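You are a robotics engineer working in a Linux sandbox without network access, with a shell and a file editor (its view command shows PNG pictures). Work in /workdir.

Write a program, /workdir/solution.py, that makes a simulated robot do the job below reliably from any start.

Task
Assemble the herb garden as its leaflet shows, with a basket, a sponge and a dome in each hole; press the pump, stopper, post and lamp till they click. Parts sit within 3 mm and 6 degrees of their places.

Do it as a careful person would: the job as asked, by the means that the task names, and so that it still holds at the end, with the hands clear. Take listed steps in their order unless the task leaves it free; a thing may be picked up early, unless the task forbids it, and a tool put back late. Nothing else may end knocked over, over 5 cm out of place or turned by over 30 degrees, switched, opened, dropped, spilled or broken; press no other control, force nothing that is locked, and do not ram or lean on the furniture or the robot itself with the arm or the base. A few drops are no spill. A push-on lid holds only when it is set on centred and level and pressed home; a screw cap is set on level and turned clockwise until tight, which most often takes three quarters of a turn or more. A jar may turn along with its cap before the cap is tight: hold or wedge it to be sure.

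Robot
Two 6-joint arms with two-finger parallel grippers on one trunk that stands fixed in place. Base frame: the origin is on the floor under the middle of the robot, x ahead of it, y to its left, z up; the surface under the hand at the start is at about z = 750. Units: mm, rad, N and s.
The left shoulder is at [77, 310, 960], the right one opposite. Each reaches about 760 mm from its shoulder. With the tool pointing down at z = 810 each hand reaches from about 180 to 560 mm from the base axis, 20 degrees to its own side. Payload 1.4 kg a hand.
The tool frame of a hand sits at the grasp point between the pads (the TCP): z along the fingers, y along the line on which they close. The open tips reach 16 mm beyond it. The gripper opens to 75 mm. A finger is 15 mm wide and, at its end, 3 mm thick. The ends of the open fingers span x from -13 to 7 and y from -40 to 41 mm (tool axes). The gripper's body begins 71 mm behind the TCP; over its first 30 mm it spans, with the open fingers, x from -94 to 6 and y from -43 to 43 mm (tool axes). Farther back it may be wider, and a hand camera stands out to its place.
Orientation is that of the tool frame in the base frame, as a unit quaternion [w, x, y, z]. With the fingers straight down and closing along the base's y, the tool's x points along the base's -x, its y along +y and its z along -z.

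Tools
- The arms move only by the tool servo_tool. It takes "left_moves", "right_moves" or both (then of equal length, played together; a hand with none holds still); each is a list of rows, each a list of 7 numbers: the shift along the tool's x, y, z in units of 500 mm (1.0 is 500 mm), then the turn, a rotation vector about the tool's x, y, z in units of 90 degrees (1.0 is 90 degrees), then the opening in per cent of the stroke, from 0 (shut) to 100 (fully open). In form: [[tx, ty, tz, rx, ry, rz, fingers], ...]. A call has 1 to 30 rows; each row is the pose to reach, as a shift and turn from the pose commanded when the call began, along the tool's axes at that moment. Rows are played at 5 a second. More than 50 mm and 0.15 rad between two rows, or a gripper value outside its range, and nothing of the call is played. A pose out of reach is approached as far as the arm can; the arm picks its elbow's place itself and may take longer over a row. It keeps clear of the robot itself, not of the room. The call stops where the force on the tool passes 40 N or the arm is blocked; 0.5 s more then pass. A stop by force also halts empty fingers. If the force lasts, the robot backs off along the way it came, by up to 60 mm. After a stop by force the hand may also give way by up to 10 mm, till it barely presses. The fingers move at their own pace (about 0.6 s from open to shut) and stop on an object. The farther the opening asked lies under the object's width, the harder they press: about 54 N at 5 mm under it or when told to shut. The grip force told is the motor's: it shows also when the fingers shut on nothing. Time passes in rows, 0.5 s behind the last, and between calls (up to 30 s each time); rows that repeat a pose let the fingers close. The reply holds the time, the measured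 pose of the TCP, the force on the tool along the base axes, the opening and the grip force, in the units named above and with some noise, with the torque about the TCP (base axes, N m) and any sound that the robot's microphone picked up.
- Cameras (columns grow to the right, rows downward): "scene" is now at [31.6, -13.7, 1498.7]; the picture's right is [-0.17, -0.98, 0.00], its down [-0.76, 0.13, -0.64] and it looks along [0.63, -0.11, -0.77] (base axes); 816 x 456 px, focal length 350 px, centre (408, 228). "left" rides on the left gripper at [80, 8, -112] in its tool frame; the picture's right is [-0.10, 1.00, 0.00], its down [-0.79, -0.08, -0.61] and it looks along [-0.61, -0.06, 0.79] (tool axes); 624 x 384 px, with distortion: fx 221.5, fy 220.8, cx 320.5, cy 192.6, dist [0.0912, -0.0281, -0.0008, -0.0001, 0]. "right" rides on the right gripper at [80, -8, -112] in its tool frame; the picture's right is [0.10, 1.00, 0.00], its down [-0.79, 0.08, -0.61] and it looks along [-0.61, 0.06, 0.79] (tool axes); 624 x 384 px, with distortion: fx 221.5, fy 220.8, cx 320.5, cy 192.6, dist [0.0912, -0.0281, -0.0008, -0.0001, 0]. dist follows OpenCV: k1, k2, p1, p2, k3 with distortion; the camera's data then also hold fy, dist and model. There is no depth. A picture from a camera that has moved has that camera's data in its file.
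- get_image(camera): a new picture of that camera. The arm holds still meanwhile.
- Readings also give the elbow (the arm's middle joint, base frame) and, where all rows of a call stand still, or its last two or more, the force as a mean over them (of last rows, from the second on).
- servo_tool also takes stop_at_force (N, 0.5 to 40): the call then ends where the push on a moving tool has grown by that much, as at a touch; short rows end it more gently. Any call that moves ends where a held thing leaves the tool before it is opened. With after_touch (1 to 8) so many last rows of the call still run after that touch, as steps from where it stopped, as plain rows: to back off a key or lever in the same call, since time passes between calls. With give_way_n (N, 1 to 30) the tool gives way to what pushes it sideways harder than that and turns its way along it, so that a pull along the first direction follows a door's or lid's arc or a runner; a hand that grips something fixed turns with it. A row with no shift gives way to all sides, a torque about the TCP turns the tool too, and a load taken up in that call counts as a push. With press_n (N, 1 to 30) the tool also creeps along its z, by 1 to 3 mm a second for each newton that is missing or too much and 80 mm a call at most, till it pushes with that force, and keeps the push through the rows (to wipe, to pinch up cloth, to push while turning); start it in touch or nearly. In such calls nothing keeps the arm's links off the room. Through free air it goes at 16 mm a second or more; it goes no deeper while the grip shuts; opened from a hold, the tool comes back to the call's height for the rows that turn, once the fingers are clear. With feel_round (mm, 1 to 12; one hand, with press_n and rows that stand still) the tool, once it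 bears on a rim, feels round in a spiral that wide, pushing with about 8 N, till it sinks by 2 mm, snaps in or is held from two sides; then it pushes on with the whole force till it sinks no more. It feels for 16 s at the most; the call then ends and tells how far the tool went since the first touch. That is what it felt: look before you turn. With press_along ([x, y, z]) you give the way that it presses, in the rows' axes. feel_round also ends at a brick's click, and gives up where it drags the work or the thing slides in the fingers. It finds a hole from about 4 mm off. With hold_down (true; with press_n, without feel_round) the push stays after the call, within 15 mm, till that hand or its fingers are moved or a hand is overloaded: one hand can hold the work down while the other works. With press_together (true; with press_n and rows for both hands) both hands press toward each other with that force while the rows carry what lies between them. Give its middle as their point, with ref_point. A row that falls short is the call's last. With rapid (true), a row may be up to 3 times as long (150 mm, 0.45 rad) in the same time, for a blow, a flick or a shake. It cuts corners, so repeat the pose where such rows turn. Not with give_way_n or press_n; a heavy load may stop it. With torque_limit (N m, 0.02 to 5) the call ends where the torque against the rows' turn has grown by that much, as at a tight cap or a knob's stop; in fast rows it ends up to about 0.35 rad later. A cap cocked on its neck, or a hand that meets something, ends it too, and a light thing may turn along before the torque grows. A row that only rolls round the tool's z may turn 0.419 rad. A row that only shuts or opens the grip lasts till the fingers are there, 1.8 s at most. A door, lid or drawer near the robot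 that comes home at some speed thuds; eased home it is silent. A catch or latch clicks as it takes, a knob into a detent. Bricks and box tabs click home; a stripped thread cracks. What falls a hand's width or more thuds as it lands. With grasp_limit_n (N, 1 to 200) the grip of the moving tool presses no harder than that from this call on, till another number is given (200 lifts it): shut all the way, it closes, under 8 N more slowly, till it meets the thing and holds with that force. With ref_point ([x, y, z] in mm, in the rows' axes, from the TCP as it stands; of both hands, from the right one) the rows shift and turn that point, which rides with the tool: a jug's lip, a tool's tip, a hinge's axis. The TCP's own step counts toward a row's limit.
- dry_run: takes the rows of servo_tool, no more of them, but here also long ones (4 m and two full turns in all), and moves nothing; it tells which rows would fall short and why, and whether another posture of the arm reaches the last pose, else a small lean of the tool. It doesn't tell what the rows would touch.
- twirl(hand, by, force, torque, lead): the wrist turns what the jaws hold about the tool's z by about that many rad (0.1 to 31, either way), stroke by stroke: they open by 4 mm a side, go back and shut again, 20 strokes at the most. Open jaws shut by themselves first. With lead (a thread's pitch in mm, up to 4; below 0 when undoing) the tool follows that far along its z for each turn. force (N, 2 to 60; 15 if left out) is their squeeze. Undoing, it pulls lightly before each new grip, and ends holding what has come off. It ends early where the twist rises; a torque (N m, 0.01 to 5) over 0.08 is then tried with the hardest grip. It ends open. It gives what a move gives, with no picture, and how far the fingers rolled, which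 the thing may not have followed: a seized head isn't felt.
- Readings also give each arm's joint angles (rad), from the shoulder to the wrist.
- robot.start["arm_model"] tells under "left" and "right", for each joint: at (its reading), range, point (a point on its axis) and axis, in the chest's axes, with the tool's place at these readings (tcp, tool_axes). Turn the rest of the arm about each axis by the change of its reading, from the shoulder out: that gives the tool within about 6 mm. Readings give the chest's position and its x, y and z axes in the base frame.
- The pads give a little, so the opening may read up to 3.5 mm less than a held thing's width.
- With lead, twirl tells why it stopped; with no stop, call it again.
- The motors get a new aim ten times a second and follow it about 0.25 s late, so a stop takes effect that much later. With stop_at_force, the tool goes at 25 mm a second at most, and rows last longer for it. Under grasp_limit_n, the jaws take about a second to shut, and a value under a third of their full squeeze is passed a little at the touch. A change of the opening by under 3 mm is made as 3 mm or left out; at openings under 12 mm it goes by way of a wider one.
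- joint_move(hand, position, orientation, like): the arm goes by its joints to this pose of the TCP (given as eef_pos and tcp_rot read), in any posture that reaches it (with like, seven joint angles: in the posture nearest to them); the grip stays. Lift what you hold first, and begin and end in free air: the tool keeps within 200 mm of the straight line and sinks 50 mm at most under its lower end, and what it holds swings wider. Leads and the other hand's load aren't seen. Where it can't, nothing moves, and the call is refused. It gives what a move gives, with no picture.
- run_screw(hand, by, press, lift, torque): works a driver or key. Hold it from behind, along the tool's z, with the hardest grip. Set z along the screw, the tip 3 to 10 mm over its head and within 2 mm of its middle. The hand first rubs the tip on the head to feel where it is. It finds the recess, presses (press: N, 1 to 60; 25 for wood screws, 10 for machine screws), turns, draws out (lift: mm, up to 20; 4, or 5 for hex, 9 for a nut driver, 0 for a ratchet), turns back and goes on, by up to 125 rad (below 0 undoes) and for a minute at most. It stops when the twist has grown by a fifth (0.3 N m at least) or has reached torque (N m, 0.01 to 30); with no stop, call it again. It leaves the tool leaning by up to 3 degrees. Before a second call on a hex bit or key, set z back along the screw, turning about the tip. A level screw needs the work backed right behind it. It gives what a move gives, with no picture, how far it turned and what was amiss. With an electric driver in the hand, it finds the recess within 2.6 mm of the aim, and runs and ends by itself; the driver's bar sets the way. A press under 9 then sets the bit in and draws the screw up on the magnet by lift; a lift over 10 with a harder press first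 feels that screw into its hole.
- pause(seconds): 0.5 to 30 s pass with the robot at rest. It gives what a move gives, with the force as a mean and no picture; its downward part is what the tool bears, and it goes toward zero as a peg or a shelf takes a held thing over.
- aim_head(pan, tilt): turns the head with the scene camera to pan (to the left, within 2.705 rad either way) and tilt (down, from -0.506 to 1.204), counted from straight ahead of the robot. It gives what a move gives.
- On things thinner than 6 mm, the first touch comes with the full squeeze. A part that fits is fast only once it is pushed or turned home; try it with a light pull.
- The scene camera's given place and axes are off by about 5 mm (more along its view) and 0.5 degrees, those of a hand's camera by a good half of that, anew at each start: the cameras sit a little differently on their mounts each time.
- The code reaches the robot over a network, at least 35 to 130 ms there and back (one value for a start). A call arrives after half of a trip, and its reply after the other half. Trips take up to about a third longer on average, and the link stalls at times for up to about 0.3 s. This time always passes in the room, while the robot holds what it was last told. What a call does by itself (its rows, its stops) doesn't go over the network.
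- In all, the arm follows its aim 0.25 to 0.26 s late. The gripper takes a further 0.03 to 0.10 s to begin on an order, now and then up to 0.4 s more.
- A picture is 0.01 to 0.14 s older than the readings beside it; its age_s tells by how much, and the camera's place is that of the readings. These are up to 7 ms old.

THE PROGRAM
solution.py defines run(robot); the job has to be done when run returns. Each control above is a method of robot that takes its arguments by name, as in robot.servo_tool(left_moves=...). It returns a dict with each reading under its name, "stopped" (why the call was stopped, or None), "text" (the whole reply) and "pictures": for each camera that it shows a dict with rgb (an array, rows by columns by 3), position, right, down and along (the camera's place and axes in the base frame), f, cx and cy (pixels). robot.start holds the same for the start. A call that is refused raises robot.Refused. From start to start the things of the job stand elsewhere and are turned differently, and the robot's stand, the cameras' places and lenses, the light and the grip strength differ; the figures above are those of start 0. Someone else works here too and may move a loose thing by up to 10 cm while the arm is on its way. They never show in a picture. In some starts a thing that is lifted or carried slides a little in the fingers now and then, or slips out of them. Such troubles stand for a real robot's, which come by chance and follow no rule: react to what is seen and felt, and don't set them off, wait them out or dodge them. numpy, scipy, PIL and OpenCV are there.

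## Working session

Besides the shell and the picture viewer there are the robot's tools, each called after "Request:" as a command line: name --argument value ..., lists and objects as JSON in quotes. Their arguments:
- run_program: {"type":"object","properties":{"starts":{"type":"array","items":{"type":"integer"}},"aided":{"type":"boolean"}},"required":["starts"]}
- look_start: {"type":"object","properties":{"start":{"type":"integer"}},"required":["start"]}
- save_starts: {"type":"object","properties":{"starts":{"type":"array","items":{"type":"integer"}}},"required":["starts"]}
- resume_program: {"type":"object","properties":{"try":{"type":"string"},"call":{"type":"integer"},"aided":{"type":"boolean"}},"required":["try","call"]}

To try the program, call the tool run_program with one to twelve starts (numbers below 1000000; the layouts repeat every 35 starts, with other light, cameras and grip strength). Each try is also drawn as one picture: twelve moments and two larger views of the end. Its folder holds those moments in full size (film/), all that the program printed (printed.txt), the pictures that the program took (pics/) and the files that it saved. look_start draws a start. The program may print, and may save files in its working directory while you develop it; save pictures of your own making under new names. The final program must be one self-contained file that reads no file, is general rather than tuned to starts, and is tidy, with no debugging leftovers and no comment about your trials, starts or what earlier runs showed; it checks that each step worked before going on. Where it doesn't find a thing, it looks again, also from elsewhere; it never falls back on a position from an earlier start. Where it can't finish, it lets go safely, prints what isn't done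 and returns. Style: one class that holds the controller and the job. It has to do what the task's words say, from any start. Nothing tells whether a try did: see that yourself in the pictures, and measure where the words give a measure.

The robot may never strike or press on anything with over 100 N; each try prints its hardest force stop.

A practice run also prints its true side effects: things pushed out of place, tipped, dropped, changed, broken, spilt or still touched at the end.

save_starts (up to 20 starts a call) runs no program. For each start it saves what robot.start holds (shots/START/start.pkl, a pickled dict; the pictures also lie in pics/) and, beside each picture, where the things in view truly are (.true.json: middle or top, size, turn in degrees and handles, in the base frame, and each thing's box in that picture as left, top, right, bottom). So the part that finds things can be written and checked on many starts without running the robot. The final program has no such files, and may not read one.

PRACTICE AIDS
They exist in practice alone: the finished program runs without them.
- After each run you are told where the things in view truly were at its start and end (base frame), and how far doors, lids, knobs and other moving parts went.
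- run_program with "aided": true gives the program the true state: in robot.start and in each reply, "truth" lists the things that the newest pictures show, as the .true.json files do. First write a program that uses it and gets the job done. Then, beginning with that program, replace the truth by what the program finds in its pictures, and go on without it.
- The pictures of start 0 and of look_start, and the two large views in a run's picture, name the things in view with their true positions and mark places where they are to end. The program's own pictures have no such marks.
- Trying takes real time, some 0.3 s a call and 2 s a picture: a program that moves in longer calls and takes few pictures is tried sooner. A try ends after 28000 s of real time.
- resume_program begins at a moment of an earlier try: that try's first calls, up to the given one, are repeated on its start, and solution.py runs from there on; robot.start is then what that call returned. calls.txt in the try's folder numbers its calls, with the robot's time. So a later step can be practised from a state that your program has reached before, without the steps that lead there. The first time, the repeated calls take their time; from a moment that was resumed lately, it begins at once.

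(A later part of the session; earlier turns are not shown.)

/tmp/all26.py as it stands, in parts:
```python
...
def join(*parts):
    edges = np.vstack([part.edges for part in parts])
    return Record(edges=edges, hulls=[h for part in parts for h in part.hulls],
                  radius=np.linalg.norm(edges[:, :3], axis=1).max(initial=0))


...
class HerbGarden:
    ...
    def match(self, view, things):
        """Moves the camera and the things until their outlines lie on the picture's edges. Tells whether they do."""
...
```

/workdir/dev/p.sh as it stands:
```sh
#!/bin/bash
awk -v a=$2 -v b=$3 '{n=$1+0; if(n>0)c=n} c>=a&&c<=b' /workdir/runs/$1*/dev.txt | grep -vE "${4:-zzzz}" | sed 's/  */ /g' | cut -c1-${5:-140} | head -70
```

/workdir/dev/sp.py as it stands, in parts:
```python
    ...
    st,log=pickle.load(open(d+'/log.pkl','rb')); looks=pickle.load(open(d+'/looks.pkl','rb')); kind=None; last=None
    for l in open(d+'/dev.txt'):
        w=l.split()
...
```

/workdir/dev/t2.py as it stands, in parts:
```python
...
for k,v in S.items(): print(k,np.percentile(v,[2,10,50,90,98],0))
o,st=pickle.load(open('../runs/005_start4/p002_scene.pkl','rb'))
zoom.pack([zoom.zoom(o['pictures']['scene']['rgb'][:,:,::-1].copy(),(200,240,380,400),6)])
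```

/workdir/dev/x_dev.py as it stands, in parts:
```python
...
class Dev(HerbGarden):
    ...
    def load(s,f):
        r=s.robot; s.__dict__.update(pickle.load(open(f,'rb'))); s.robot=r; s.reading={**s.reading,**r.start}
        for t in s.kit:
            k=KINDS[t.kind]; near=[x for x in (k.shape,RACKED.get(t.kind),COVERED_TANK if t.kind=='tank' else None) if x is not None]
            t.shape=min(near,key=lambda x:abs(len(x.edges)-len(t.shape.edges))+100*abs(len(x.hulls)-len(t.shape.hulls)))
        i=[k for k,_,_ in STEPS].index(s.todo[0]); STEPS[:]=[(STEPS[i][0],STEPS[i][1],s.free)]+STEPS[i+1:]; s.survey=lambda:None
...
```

View /workdir/dev/m.png

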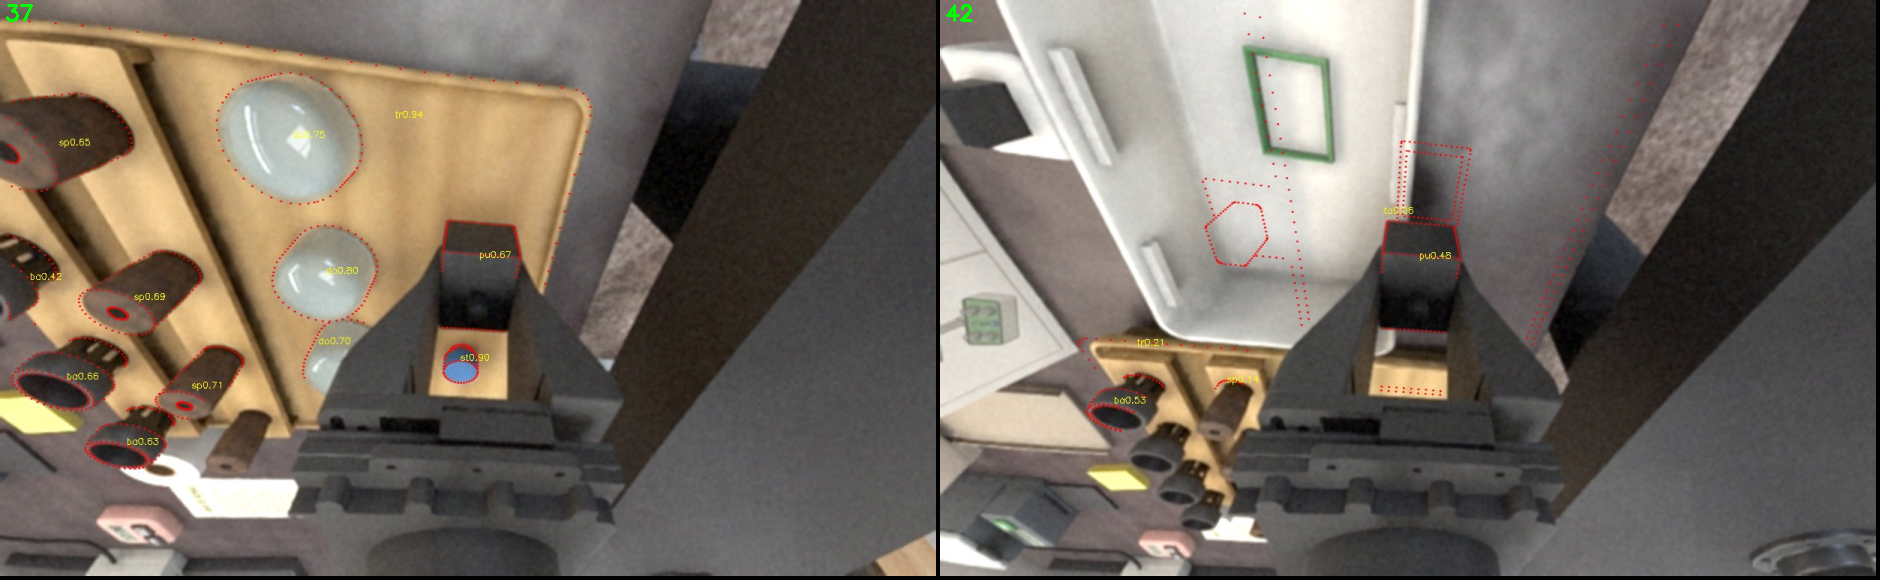

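```bash
cd /workdir/dev; grep -E "press [0-9]+ +[lr] \[" ../runs/02[123]*/dev.txt | awk -F'[][]' '{split($2,a," "); if (a[3]<-11 || a[1]<-10|| a[1]>10) print}' | sed 's/  */ /g; s#../runs/##; s#/dev.txt##' | cut -c1-130
```

```text
022_start129:388 press 19 r [-42.1 -23.5 -46.1 | -7.5 13.8 0.1] F [3. 2. 3.6] op 0.0 snap 
022_start143:387 press 10 r [-33.0 -22.4 -52.3 | -7.2 10.4 0.2] F [-6.7 -5.8 -3.2] op 0.0 
022_start145:396 press 15 r [-18.6 -8.7 -19.0 | -3.1 5.7 0.5] F [-2.2 -0.5 4.6] op 0.0 snap 
023_start148:382 press 15 r [-30.9 -17.6 -37.0 | -5.7 10.3 0.3] F [-1.5 -0.4 -0.3] op 0.0 
023_start151:385 press 19 r [-57.5 -16.6 -63.2 | -5.6 18.9 -0.1] F [4.1 0.3 3.4] op 0.0 snap 
```

```bash
cd /workdir/dev; for a in "022_start129 378 392" "022_start143 380 398" "023_start148 376 392" "023_start151 376 388"; do echo == $a; ./p.sh $a 'true|HEARD|hover|slide' 120 | grep -E 'PRESS|press|eased|seated|PLAN|in '; done; python3 - <<'E'
import pickle,numpy as np
for r,a in (('022_start129',388),('022_start143',387),('023_start148',382),('023_start151',385)):
    st,log=pickle.load(open('/workdir/runs/%s/log.pkl'%r,'rb'))
    for i in (a-1,a,a+1):
        n,k,c=log[i-1]; t=c.get('truth') or []
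        print(r,i,c.get('right_eef_pos'),[(x['name'].split()[-1],x['centre'],x['tilt']) for x in t if x['name'].split()[-1] in('tank','post')])
E
```

```text
== 022_start129 378 392
379 seated post 0.45 -> 0.45 [ 0. -0. -0.] [0. 0. 0.] aside 0.3
379 PRESS post right yaw 29 tilt 25
385 press 4 r [ -3.2 -1.8 3.1 | -0.1 0.5 0.1] F [-1.6 -1.8 2.9] op 0.0 
386 press 10 r [ -5.0 -2.4 1.7 | -0.2 1.1 0.1] F [-1.9 -1.1 8.7] op 0.0 
387 press 15 r [ -9.1 -4.0 -0.2 | -0.8 1.8 0.2] F [-2.1 -1.9 14.2] op 0.0 
388 press 19 r [-42.1 -23.5 -46.1 | -7.5 13.8 0.1] F [3. 2. 3.6] op 0.0 snap 
389 eased r [-15.3 -9.7 -11.7 | -2.4 4.2 -0.3] F [1.6 1. 1.3] op 0.0 
390 PLAN lamp right at [ 501.8 -443.2 774. ] to [ 366.5 -120.6 985. ] yaw -0 -> -1 tilt 30 30 0.0s
== 022_start143 380 398
386 press 4 r [ -9.3 -7.5 -8.0 | -2.2 3.3 -0.0] F [-3. -2.2 -0.1] op 0.0 
387 press 10 r [-33.0 -22.4 -52.3 | -7.2 10.4 0.2] F [-6.7 -5.8 -3.2] op 0.0 
388 eased r [ -7.6 -6.2 -13.2 | -1.8 2.7 0.1] F [-4.4 -2.8 -3.9] op 0.0 
389 PRESS post right yaw 58 tilt 40
396 press 4 r [ -5.7 -4.3 2.8 | -1.0 1.4 -0.1] F [-2. -0.8 0.9] op 0.0 
397 press 10 r [ -5.5 -3.0 0.9 | -1.0 1.4 -0.1] F [ 2.2 0.6 11.6] op 0.0 
398 press 15 r [ -6.0 -4.0 -1.6 | -0.9 1.4 -0.2] F [ 0.1 0. 15.2] op 0.0 
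== 023_start148 376 392
380 press 4 r [ -4.0 -2.4 1.0 | -0.7 1.0 0.2] F [-2.6 -1.2 0.4] op 0.0 
381 press 10 r [ -5.2 -3.1 -2.3 | -0.9 1.4 0.2] F [1.6 0.8 9.5] op 0.0 
382 press 15 r [-30.9 -17.6 -37.0 | -5.7 10.3 0.3] F [-1.5 -0.4 -0.3] op 0.0 
383 eased r [ -9.6 -4.8 -11.1 | -1.6 3.2 0.3] F [-1.7 -1.2 -2.8] op 0.0 
384 PRESS post right yaw -1 tilt 30
389 press 4 r [ -1.7 -0.1 3.0 | 0.1 -0.1 0.1] F [-2.2 -2.1 1.2] op 0.0 
390 press 10 r [ -2.4 -0.4 1.9 | -0.1 0.3 0.2] F [-1. -0.8 8.4] op 0.0 
391 press 15 r [ -3.3 -1.1 0.8 | -0.3 0.6 0.2] F [ 0.3 1.2 15.3] op 0.0 
392 press 19 r [ -5.0 -2.0 -0.5 | -0.5 1.0 0.1] F [-0.8 -0.3 16.8] op 0.0 
== 023_start151 376 388
376 seated post 0.42 -> 0.42 [ 0. 0. -0.] [0. 0. 0.] aside 0.2
376 PRESS post right yaw 29 tilt 30
382 press 4 r [ -0.5 1.0 2.1 | -0.0 0.3 0.1] F [ 0. -0.8 4.2] op 0.0 
383 press 10 r [ -3.0 0.4 0.1 | 0.0 0.9 0.1] F [ 2.6 1.1 11.9] op 0.0 
384 press 15 r [ -6.2 -0.8 -2.1 | -0.1 1.5 -0.0] F [ 2.4 1.2 17. ] op 0.0 
385 press 19 r [-57.5 -16.6 -63.2 | -5.6 18.9 -0.1] F [4.1 0.3 3.4] op 0.0 snap 
386 eased r [-16.7 -4.9 -17.1 | -1.7 5.1 0.0] F [-1.5 0. -1.9] op 0.0 
387 PLAN lamp right at [ 594.6 -498.5 774. ] to [ 462.8 -170.8 985. ] yaw -1 -> -1 tilt 36 36 aside 0 0.0s
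022_start129 387 [359.8, -121.9, 1027.3] [('tank', [302.0, -121.0, 799.0], 0), ('post', [367.0, -124.0, 917.0], 2)]
022_start129 388 [330.7, -139.5, 979.2] [('tank', [302.0, -121.0, 798.0], 0), ('post', [369.0, -123.0, 916.0], 0)]
022_start129 389 [354.4, -127.1, 1015.4] [('tank', [302.0, -121.0, 799.0], 0), ('post', [371.0, -123.0, 916.0], 0)]
022_start143 386 [450.2, -33.4, 1019.0] [('tank', [393.0, -23.0, 798.0], 0), ('post', [463.0, -23.0, 918.0], 2)]
022_start143 387 [428.6, -46.9, 974.9] [('tank', [393.0, -23.0, 798.0], 0), ('post', [460.0, -25.0, 917.0], 0)]
022_start143 388 [451.7, -32.2, 1013.7] [('tank', [393.0, -23.0, 798.0], 0), ('post', [464.0, -22.0, 918.0], 3)]
023_start148 381 [359.0, -122.7, 1023.4] [('tank', [298.0, -122.0, 798.0], 0), ('post', [368.0, -123.0, 917.0], 2)]
023_start148 382 [335.9, -135.8, 988.2] [('tank', [298.0, -122.0, 798.0], 0), ('post', [366.0, -123.0, 917.0], 1)]
023_start148 383 [355.1, -124.2, 1014.5] [('tank', [298.0, -122.0, 798.0], 0), ('post', [369.0, -121.0, 918.0], 3)]
023_start151 384 [461.9, -165.7, 1030.9] [('tank', [403.0, -169.0, 799.0], 0), ('post', [469.0, -170.0, 917.0], 1)]
023_start151 385 [417.2, -180.5, 964.9] [('tank', [403.0, -169.0, 798.0], 0), ('post', [471.0, -170.0, 916.0], 0)]
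023_start151 386 [452.9, -169.4, 1015.0] [('tank', [403.0, -169.0, 799.0], 0), ('post', [471.0, -170.0, 916.0], 0)]
```

```bash
cd /workdir; grep -E "press [0-9]+ +[lr] .*op (2[0-9])\." runs/0*/dev.txt | sed 's/  */ /g; s#runs/##; s#/dev.txt##' | cut -c1-140 | head -30
```

```text
012_start1: 86 press 5 r [ 0.8 -1.0 1.8 | 0.0 -0.2 -0.1] F [-1.4 -0.8 6.3] op 24.8 
012_start1: 87 press 10 r [ 0.9 -1.6 1.7 | -0.2 -0.2 -0.2] F [ 1. 0.6 10. ] op 24.8 
012_start1: 88 press 16 r [ 0.5 -2.7 1.2 | -0.5 -0.1 -0.0] F [ 0.1 -0.1 17.3] op 24.8 
012_start1: 89 press 22 r [ -3.1 -5.5 -2.8 | -1.1 0.6 -0.1] F [ 0.5 -0.8 20.4] op 24.8 
012_start1: 90 press 28 r [ -4.8 -7.9 -4.5 | -1.6 1.0 -0.2] F [ 0.6 -1.8 24. ] op 24.8 snap
013_start1: 92 press 5 r [ 1.8 -0.2 2.0 | -0.0 -0.3 0.1] F [2.1 1.3 5.3] op 24.8 
013_start1: 93 press 10 r [ 1.7 -1.3 1.4 | -0.3 -0.2 0.1] F [ 0. 0.2 11. ] op 24.8 
013_start1: 94 press 14 r [ 1.3 -1.8 1.2 | -0.6 -0.3 0.0] F [-0.1 -2.8 15.6] op 24.8 
013_start1: 95 press 18 r [ 0.0 -3.3 -0.4 | -1.0 0.1 -0.0] F [-1.9 -2.2 19.2] op 24.8 
013_start1: 96 press 22 r [ -1.2 -5.0 -2.0 | -1.3 0.4 0.0] F [-0.7 -1.2 19.6] op 24.8 
013_start1: 97 press 25 r [ -3.5 -6.7 -3.9 | -1.5 0.7 -0.0] F [ 2.2 -0.4 23.7] op 24.8 
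013_start1: 98 press 28 r [ -3.5 -7.4 -4.1 | -1.6 0.6 -0.0] F [ 1.7 -2.8 26.8] op 24.8 
013_start1: 99 press 31 r [ -3.5 -8.5 -4.2 | -1.9 0.7 -0.1] F [-0.4 -2.2 28.6] op 24.8 
013_start1:105 press 5 r [ 1.8 0.0 2.1 | -0.0 -0.4 0.1] F [1.4 1.1 6.9] op 24.8 
013_start1:106 press 10 r [ 1.9 -1.0 1.8 | -0.2 -0.3 0.0] F [ 0.7 -0.7 10.9] op 24.8 
013_start1:107 press 14 r [ 2.0 -2.3 1.6 | -0.5 -0.4 -0.1] F [-1.9 -1. 14.4] op 24.8 
013_start1:108 press 18 r [ 1.2 -2.9 1.1 | -0.8 -0.4 -0.0] F [ 0.9 -1.1 19.2] op 24.8 
013_start1:109 press 22 r [ -2.9 -5.8 -3.9 | -1.4 0.7 0.0] F [ 0.1 0.2 20.9] op 24.8 
013_start1:110 press 25 r [ -3.1 -6.4 -3.8 | -1.6 0.7 -0.0] F [ 1.5 -2. 22.7] op 24.8 
013_start1:111 press 28 r [ -3.1 -7.5 -4.1 | -1.7 0.6 -0.1] F [ 1.3 -0.9 26.9] op 24.8 
013_start1:112 press 31 r [ -3.2 -8.3 -4.1 | -1.8 0.6 -0.1] F [-0.6 -0.7 28.3] op 24.8 
```

```bash
cd /workdir/dev; python3 - <<'E'
import pickle,numpy as np,glob,re
st,log=pickle.load(open('/workdir/runs/023_start156/log.pkl','rb'))
for i in range(355,360):
    t=log[i-1][2]['truth']
    print(i,[(x['name'].split()[-1][:2],x['centre'],x['tilt']) for x in t if x['name'].split()[-1] in('tank','post','dome')])
# largest dome shift at the post's and the lamp's click
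for d in sorted(glob.glob('/workdir/runs/02[23]*')):
    st,log=pickle.load(open(d+'/log.pkl','rb')); s=[i for i,(n,k,c) in enumerate(log) if 'snap' in (c.get('heard') or '')]; o=''
    for i in s[2:]:
        a,b=[[x for x in log[j][2]['truth'] if 'dome' in x['name']] for j in (i-1,i)]
        po=[x['tilt'] for x in log[i-1][2]['truth'] if 'post' in x['name']]
        o+=' | lean %s move %.1f tilt %s'%(po,max(min(np.linalg.norm(np.subtract(x['centre'],y['centre'])) for y in a) for x in b),max(x['tilt'] for x in b))
    print(d[-3:],o)
E
grep ' look s' ../runs/023_start156/dev.txt | tail -1;  for r in 150 151 152 153; do grep ' look s' ../runs/023_start$r/dev.txt | tail -1; done
```

```text
355 [('ta', [291.0, -113.0, 798.0], 0), ('do', [247.0, -48.0, 841.0], 0), ('do', [305.0, -47.0, 841.0], 0), ('do', [247.0, -181.0, 841.0], 0), ('do', [305.0, -180.0, 841.0], 0), ('po', [358.0, -111.0, 917.0], 0)]
356 [('ta', [291.0, -113.0, 799.0], 0), ('do', [247.0, -48.0, 841.0], 0), ('do', [305.0, -47.0, 841.0], 0), ('do', [247.0, -181.0, 841.0], 0), ('do', [305.0, -180.0, 841.0], 0), ('po', [359.0, -111.0, 917.0], 0)]
357 [('ta', [291.0, -113.0, 799.0], 1), ('do', [248.0, -48.0, 842.0], 1), ('do', [306.0, -47.0, 841.0], 1), ('do', [248.0, -181.0, 842.0], 1), ('do', [306.0, -180.0, 841.0], 1), ('po', [360.0, -110.0, 917.0], 1)]
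358 [('ta', [291.0, -113.0, 799.0], 1), ('do', [294.0, 55.0, 798.0], 90), ('do', [307.0, -47.0, 841.0], 1), ('do', [250.0, -181.0, 842.0], 1), ('do', [307.0, -180.0, 841.0], 1), ('po', [361.0, -112.0, 916.0], 1)]
359 [('ta', [291.0, -113.0, 798.0], 0), ('do', [327.0, 47.0, 798.0], 90), ('do', [305.0, -47.0, 841.0], 0), ('do', [248.0, -181.0, 841.0], 0), ('do', [306.0, -180.0, 841.0], 0), ('po', [358.0, -112.0, 916.0], 0)]
129  | lean [2] move 1.4 tilt 0 | lean [0] move 0.0 tilt 0
132  | lean [1] move 0.0 tilt 0 | lean [0] move 0.0 tilt 0
133 
136  | lean [0] move 0.0 tilt 0 | lean [0] move 1.0 tilt 0
139  | lean [0] move 0.0 tilt 0 | lean [0] move 0.0 tilt 0
141  | lean [3] move 5.0 tilt 2 | lean [1] move 1.4 tilt 0
142  | lean [0] move 1.0 tilt 0 | lean [0] move 1.0 tilt 0
143  | lean [1] move 2.2 tilt 1 | lean [0] move 0.0 tilt 0
144  | lean [1] move 0.0 tilt 0 | lean [0] move 0.0 tilt 1
145  | lean [1] move 2.0 tilt 0 | lean [0] move 0.0 tilt 0
146  | lean [1] move 1.0 tilt 0 | lean [0] move 0.0 tilt 0
147  | lean [1] move 0.0 tilt 0 | lean [0] move 0.0 tilt 0
132  | lean [1] move 0.0 tilt 0 | lean [0] move 1.0 tilt 0
133  | lean [1] move 0.0 tilt 0 | lean [0] move 0.0 tilt 0
148  | lean [1] move 0.0 tilt 0 | lean [0] move 0.0 tilt 0
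149 
150  | lean [2] move 0.0 tilt 0 | lean [0] move 0.0 tilt 0
151  | lean [1] move 2.0 tilt 0 | lean [0] move 0.0 tilt 0
152  | lean [1] move 0.0 tilt 0 | lean [0] move 1.0 tilt 0
153  | lean [1] move 0.0 tilt 0 | lean [0] move 0.0 tilt 0
154  | lean [1] move 1.0 tilt 0 | lean [0] move 0.0 tilt 0
155  | lean [0] move 1.0 tilt 0 | lean [0] move 0.0 tilt 0
156  | lean [1] move 111.3 tilt 90 | lean [0] move 1.0 tilt 90
157  | lean [0] move 1.0 tilt 0 | lean [0] move 1.0 tilt 0
393  look s  [ -0.1   0.1  -0.1 | -0.0 -0.0 -0.0]  ta97 de98 la97 po11 st97 do85 do90 do04 do94
425  look s  [  0.0  -0.2  -0.2 |  0.0 -0.0  0.0]  ta98 de98 la98 po31 st98 do82 do67 do87 do74
423  look s  [ -0.3   0.3  -0.5 | -0.0 -0.0 -0.0]  ta95 de97 la95 po27 st97 do81 do85 do79 do80
398  look s  [ -0.1   0.3  -0.3 | -0.0 -0.0 -0.0]  ta88 de97 la98 po00 st95 do78 do82 do83 do83
426  look s  [  0.1   0.2  -0.0 | -0.0  0.0 -0.0]  ta98 de97 la98 po16 st95 do71 do76 do81 do80
```

```bash
cd /workdir/dev; cat > pp.py <<'E'
# the post's press: measured drift against the post's true shift
import pickle,numpy as np,glob,re,sys
kind=sys.argv[2] if len(sys.argv)>2 else 'post'
for d in sorted(glob.glob('/workdir/runs/'+sys.argv[1]+'*')):
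    L=open(d+'/dev.txt').read().split('\n'); st,log=pickle.load(open(d+'/log.pkl','rb'))
    i=[j for j,l in enumerate(L) if ('PRESS post' if kind=='post' else 'PLAN lamp') in l]
    if not i: continue
    o=d[-3:]+' '+' '.join(L[i[0]].split()[-4:] if kind=='post' else []); p0=None
    for l in L[i[0]+1:]:
        if 'eased' in l: break
        m=re.match(r' *(\d+) press (\d+) +\w \[(.*?)\|(.*?)\]',l)
        if m:
            n=int(m[1]); po=lambda n:np.array([x['centre'] for x in log[n-1][2].get('truth',[]) if 'post' in x['name']] or [[0,0,0]])[0]
            p0=po(n-1) if p0 is None else p0; v=np.array(m[3].split(),float)
            o+=' |%s %d,%d,%d t%d,%d'%(m[2],*np.round(v),*(po(n)-p0)[:2])
    print(o)
E
python3 pp.py '02[23]'; python3 pp.py '023' lamp
```

```text
129 yaw 29 tilt 25 |4 -3,-2,3 t-1,0 |10 -5,-2,2 t-1,0 |15 -9,-4,0 t-3,-1 |19 -42,-24,-46 t-1,0
132 yaw 29 tilt 25 |4 1,0,4 t-1,0 |10 -1,0,3 t-1,0 |15 -3,-1,2 t-2,-1 |19 -2,-1,0 t-1,0
136 yaw 31 tilt 30 |4 -4,-4,3 t-1,0 |10 -5,-3,1 t-1,0 |15 -5,-4,-2 t0,0
139 yaw 30 tilt 30 |4 1,2,3 t0,0 |10 0,0,2 t0,0 |15 -1,-1,1 t0,0 |19 -1,-1,0 t0,0 |23 -2,-2,-6 t0,0
141 yaw 31 tilt 30 |4 -1,-1,3 t1,-1 |10 0,-1,2 t1,0 |15 3,0,1 t3,0 |19 5,0,0 t4,1 |23 6,-3,-4 t7,0
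142 yaw -1 tilt 25 |4 1,0,2 t0,0 |10 0,-1,2 t0,0 |15 -1,0,1 t0,0 |19 -1,-2,0 t0,0 |23 -2,-2,-4 t0,0
143 yaw 28 tilt 40 |4 -9,-8,-8 t2,2 |10 -33,-22,-52 t-1,0
144 yaw -1 tilt 25 |4 -1,-1,3 t0,0 |10 -2,-2,2 t-1,0 |15 -5,-2,1 t-2,0 |19 -4,-1,-1 t0,1
145 yaw 29 tilt 30 |4 -2,-1,2 t0,0 |10 -5,-2,0 t-1,-1 |15 -19,-9,-19 t0,0
146 yaw 30 tilt 30 |4 -1,0,2 t0,0 |10 -2,0,1 t0,0 |15 -6,0,-1 t-1,0 |19 -6,1,-3 t0,0
147 yaw 30 tilt 35 |4 -1,-2,3 t0,0 |10 -2,-3,1 t-1,0 |15 -3,-4,-2 t0,0
132 yaw 29 tilt 25 |4 0,-1,4 t-1,-1 |10 -2,0,3 t-1,-1 |15 -2,-2,1 t-1,-1 |19 -4,-3,0 t0,0
133 yaw 29 tilt 25 |4 -1,0,3 t-1,0 |10 -2,0,2 t-1,0 |15 -4,0,1 t-1,0 |19 -4,0,0 t-1,0 |23 -3,-1,-5 t0,0
148 yaw 29 tilt 25 |4 -4,-2,1 t1,0 |10 -5,-3,-2 t3,-1 |15 -31,-18,-37 t1,-1
150 yaw 29 tilt 30 |4 -1,-1,3 t-1,0 |10 -3,-1,2 t-1,-1 |15 -5,-3,0 t-2,-1 |19 -4,-1,-2 t0,0
151 yaw 29 tilt 30 |4 0,1,2 t0,0 |10 -3,0,0 t-1,0 |15 -6,-1,-2 t-2,0 |19 -58,-17,-63 t0,0
152 yaw 0 tilt 25 |4 -1,0,3 t0,0 |10 -1,-1,2 t-1,0 |15 -3,-1,1 t-1,0 |19 -2,-1,-1 t0,0
153 yaw 29 tilt 25 |4 0,0,4 t-1,-1 |10 -2,-3,2 t-2,-1 |15 -4,-2,0 t-1,-1
154 yaw 29 tilt 30 |4 0,0,3 t0,0 |10 -2,0,1 t0,0 |15 -6,-2,-1 t-1,-1 |19 -5,-1,-2 t0,0
155 yaw 30 tilt 30 |4 -2,-1,3 t0,0 |10 -3,-2,2 t-1,0 |15 -4,-3,0 t0,0 |19 -4,-2,-1 t0,1 |23 -5,-3,-6 t0,1
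156 yaw 31 tilt 30 |4 -2,0,2 t0,0 |10 -1,0,1 t0,1 |15 -2,0,0 t1,1 |19 0,1,0 t2,2 |23 0,-2,-6 t3,0
157 yaw 29 tilt 30 |4 1,0,4 t1,0 |10 0,0,3 t0,0 |15 -1,-1,2 t0,0 |19 0,-2,0 t1,0
132  |4 0,0,12 t-1,0 |10 -1,0,5 t-1,0 |15 -3,-1,2 t-1,0 |19 -3,0,0 t-1,0 |23 -5,-1,-7 t-1,0
133  |4 -1,0,13 t-1,0 |10 -2,0,6 t-1,0 |15 -4,0,4 t-1,0 |19 -4,1,2 t-1,0 |23 -5,0,-6 t-1,0
148  |4 -1,0,13 t0,0 |10 -2,0,6 t0,0 |15 -3,-1,3 t0,0 |19 -4,-1,1 t0,0 |23 -5,-1,-6 t0,0
150  |4 -1,0,14 t0,0 |10 -2,0,10 t0,0 |15 -4,0,3 t0,0 |19 -5,1,1 t0,0 |23 -6,0,-6 t0,0
151  |4 -1,0,12 t0,0 |10 -4,1,4 t0,0 |15 -4,0,1 t0,0 |19 -5,1,-2 t0,0 |23 -7,0,-10 t-1,0
152  |4 -1,0,13 t-1,0 |10 -2,0,6 t-1,0 |15 -2,-1,3 t-1,0 |19 -3,0,2 t-1,0 |23 -5,-1,-6 t-1,0
153  |4 -1,-1,12 t-1,0 |10 -2,-1,5 t-1,0 |15 -4,-1,2 t-1,0 |19 -5,0,0 t-1,0 |23 -7,0,-8 t-1,0
154  |4 -1,0,13 t-1,0 |10 -3,2,6 t-1,0 |15 -4,1,3 t-1,0 |19 -5,1,1 t-1,0 |23 -6,0,-6 t-1,0
155  |4 -1,0,13 t-1,0 |10 -2,0,6 t-1,0 |15 -3,0,3 t-1,0 |19 -4,0,2 t-1,0 |23 -5,-1,-5 t-1,0
156  |4 -1,0,13 t-2,0 |10 -2,0,7 t-2,0 |15 -2,-1,4 t-2,0 |19 -2,-2,3 t-1,0 |23 -5,-2,-6 t-2,0
157  |4 0,0,14 t0,0 |10 -1,0,11 t0,0 |15 -2,-1,5 t0,0 |19 -2,-1,3 t0,0 |23 -4,-2,-4 t0,0
```

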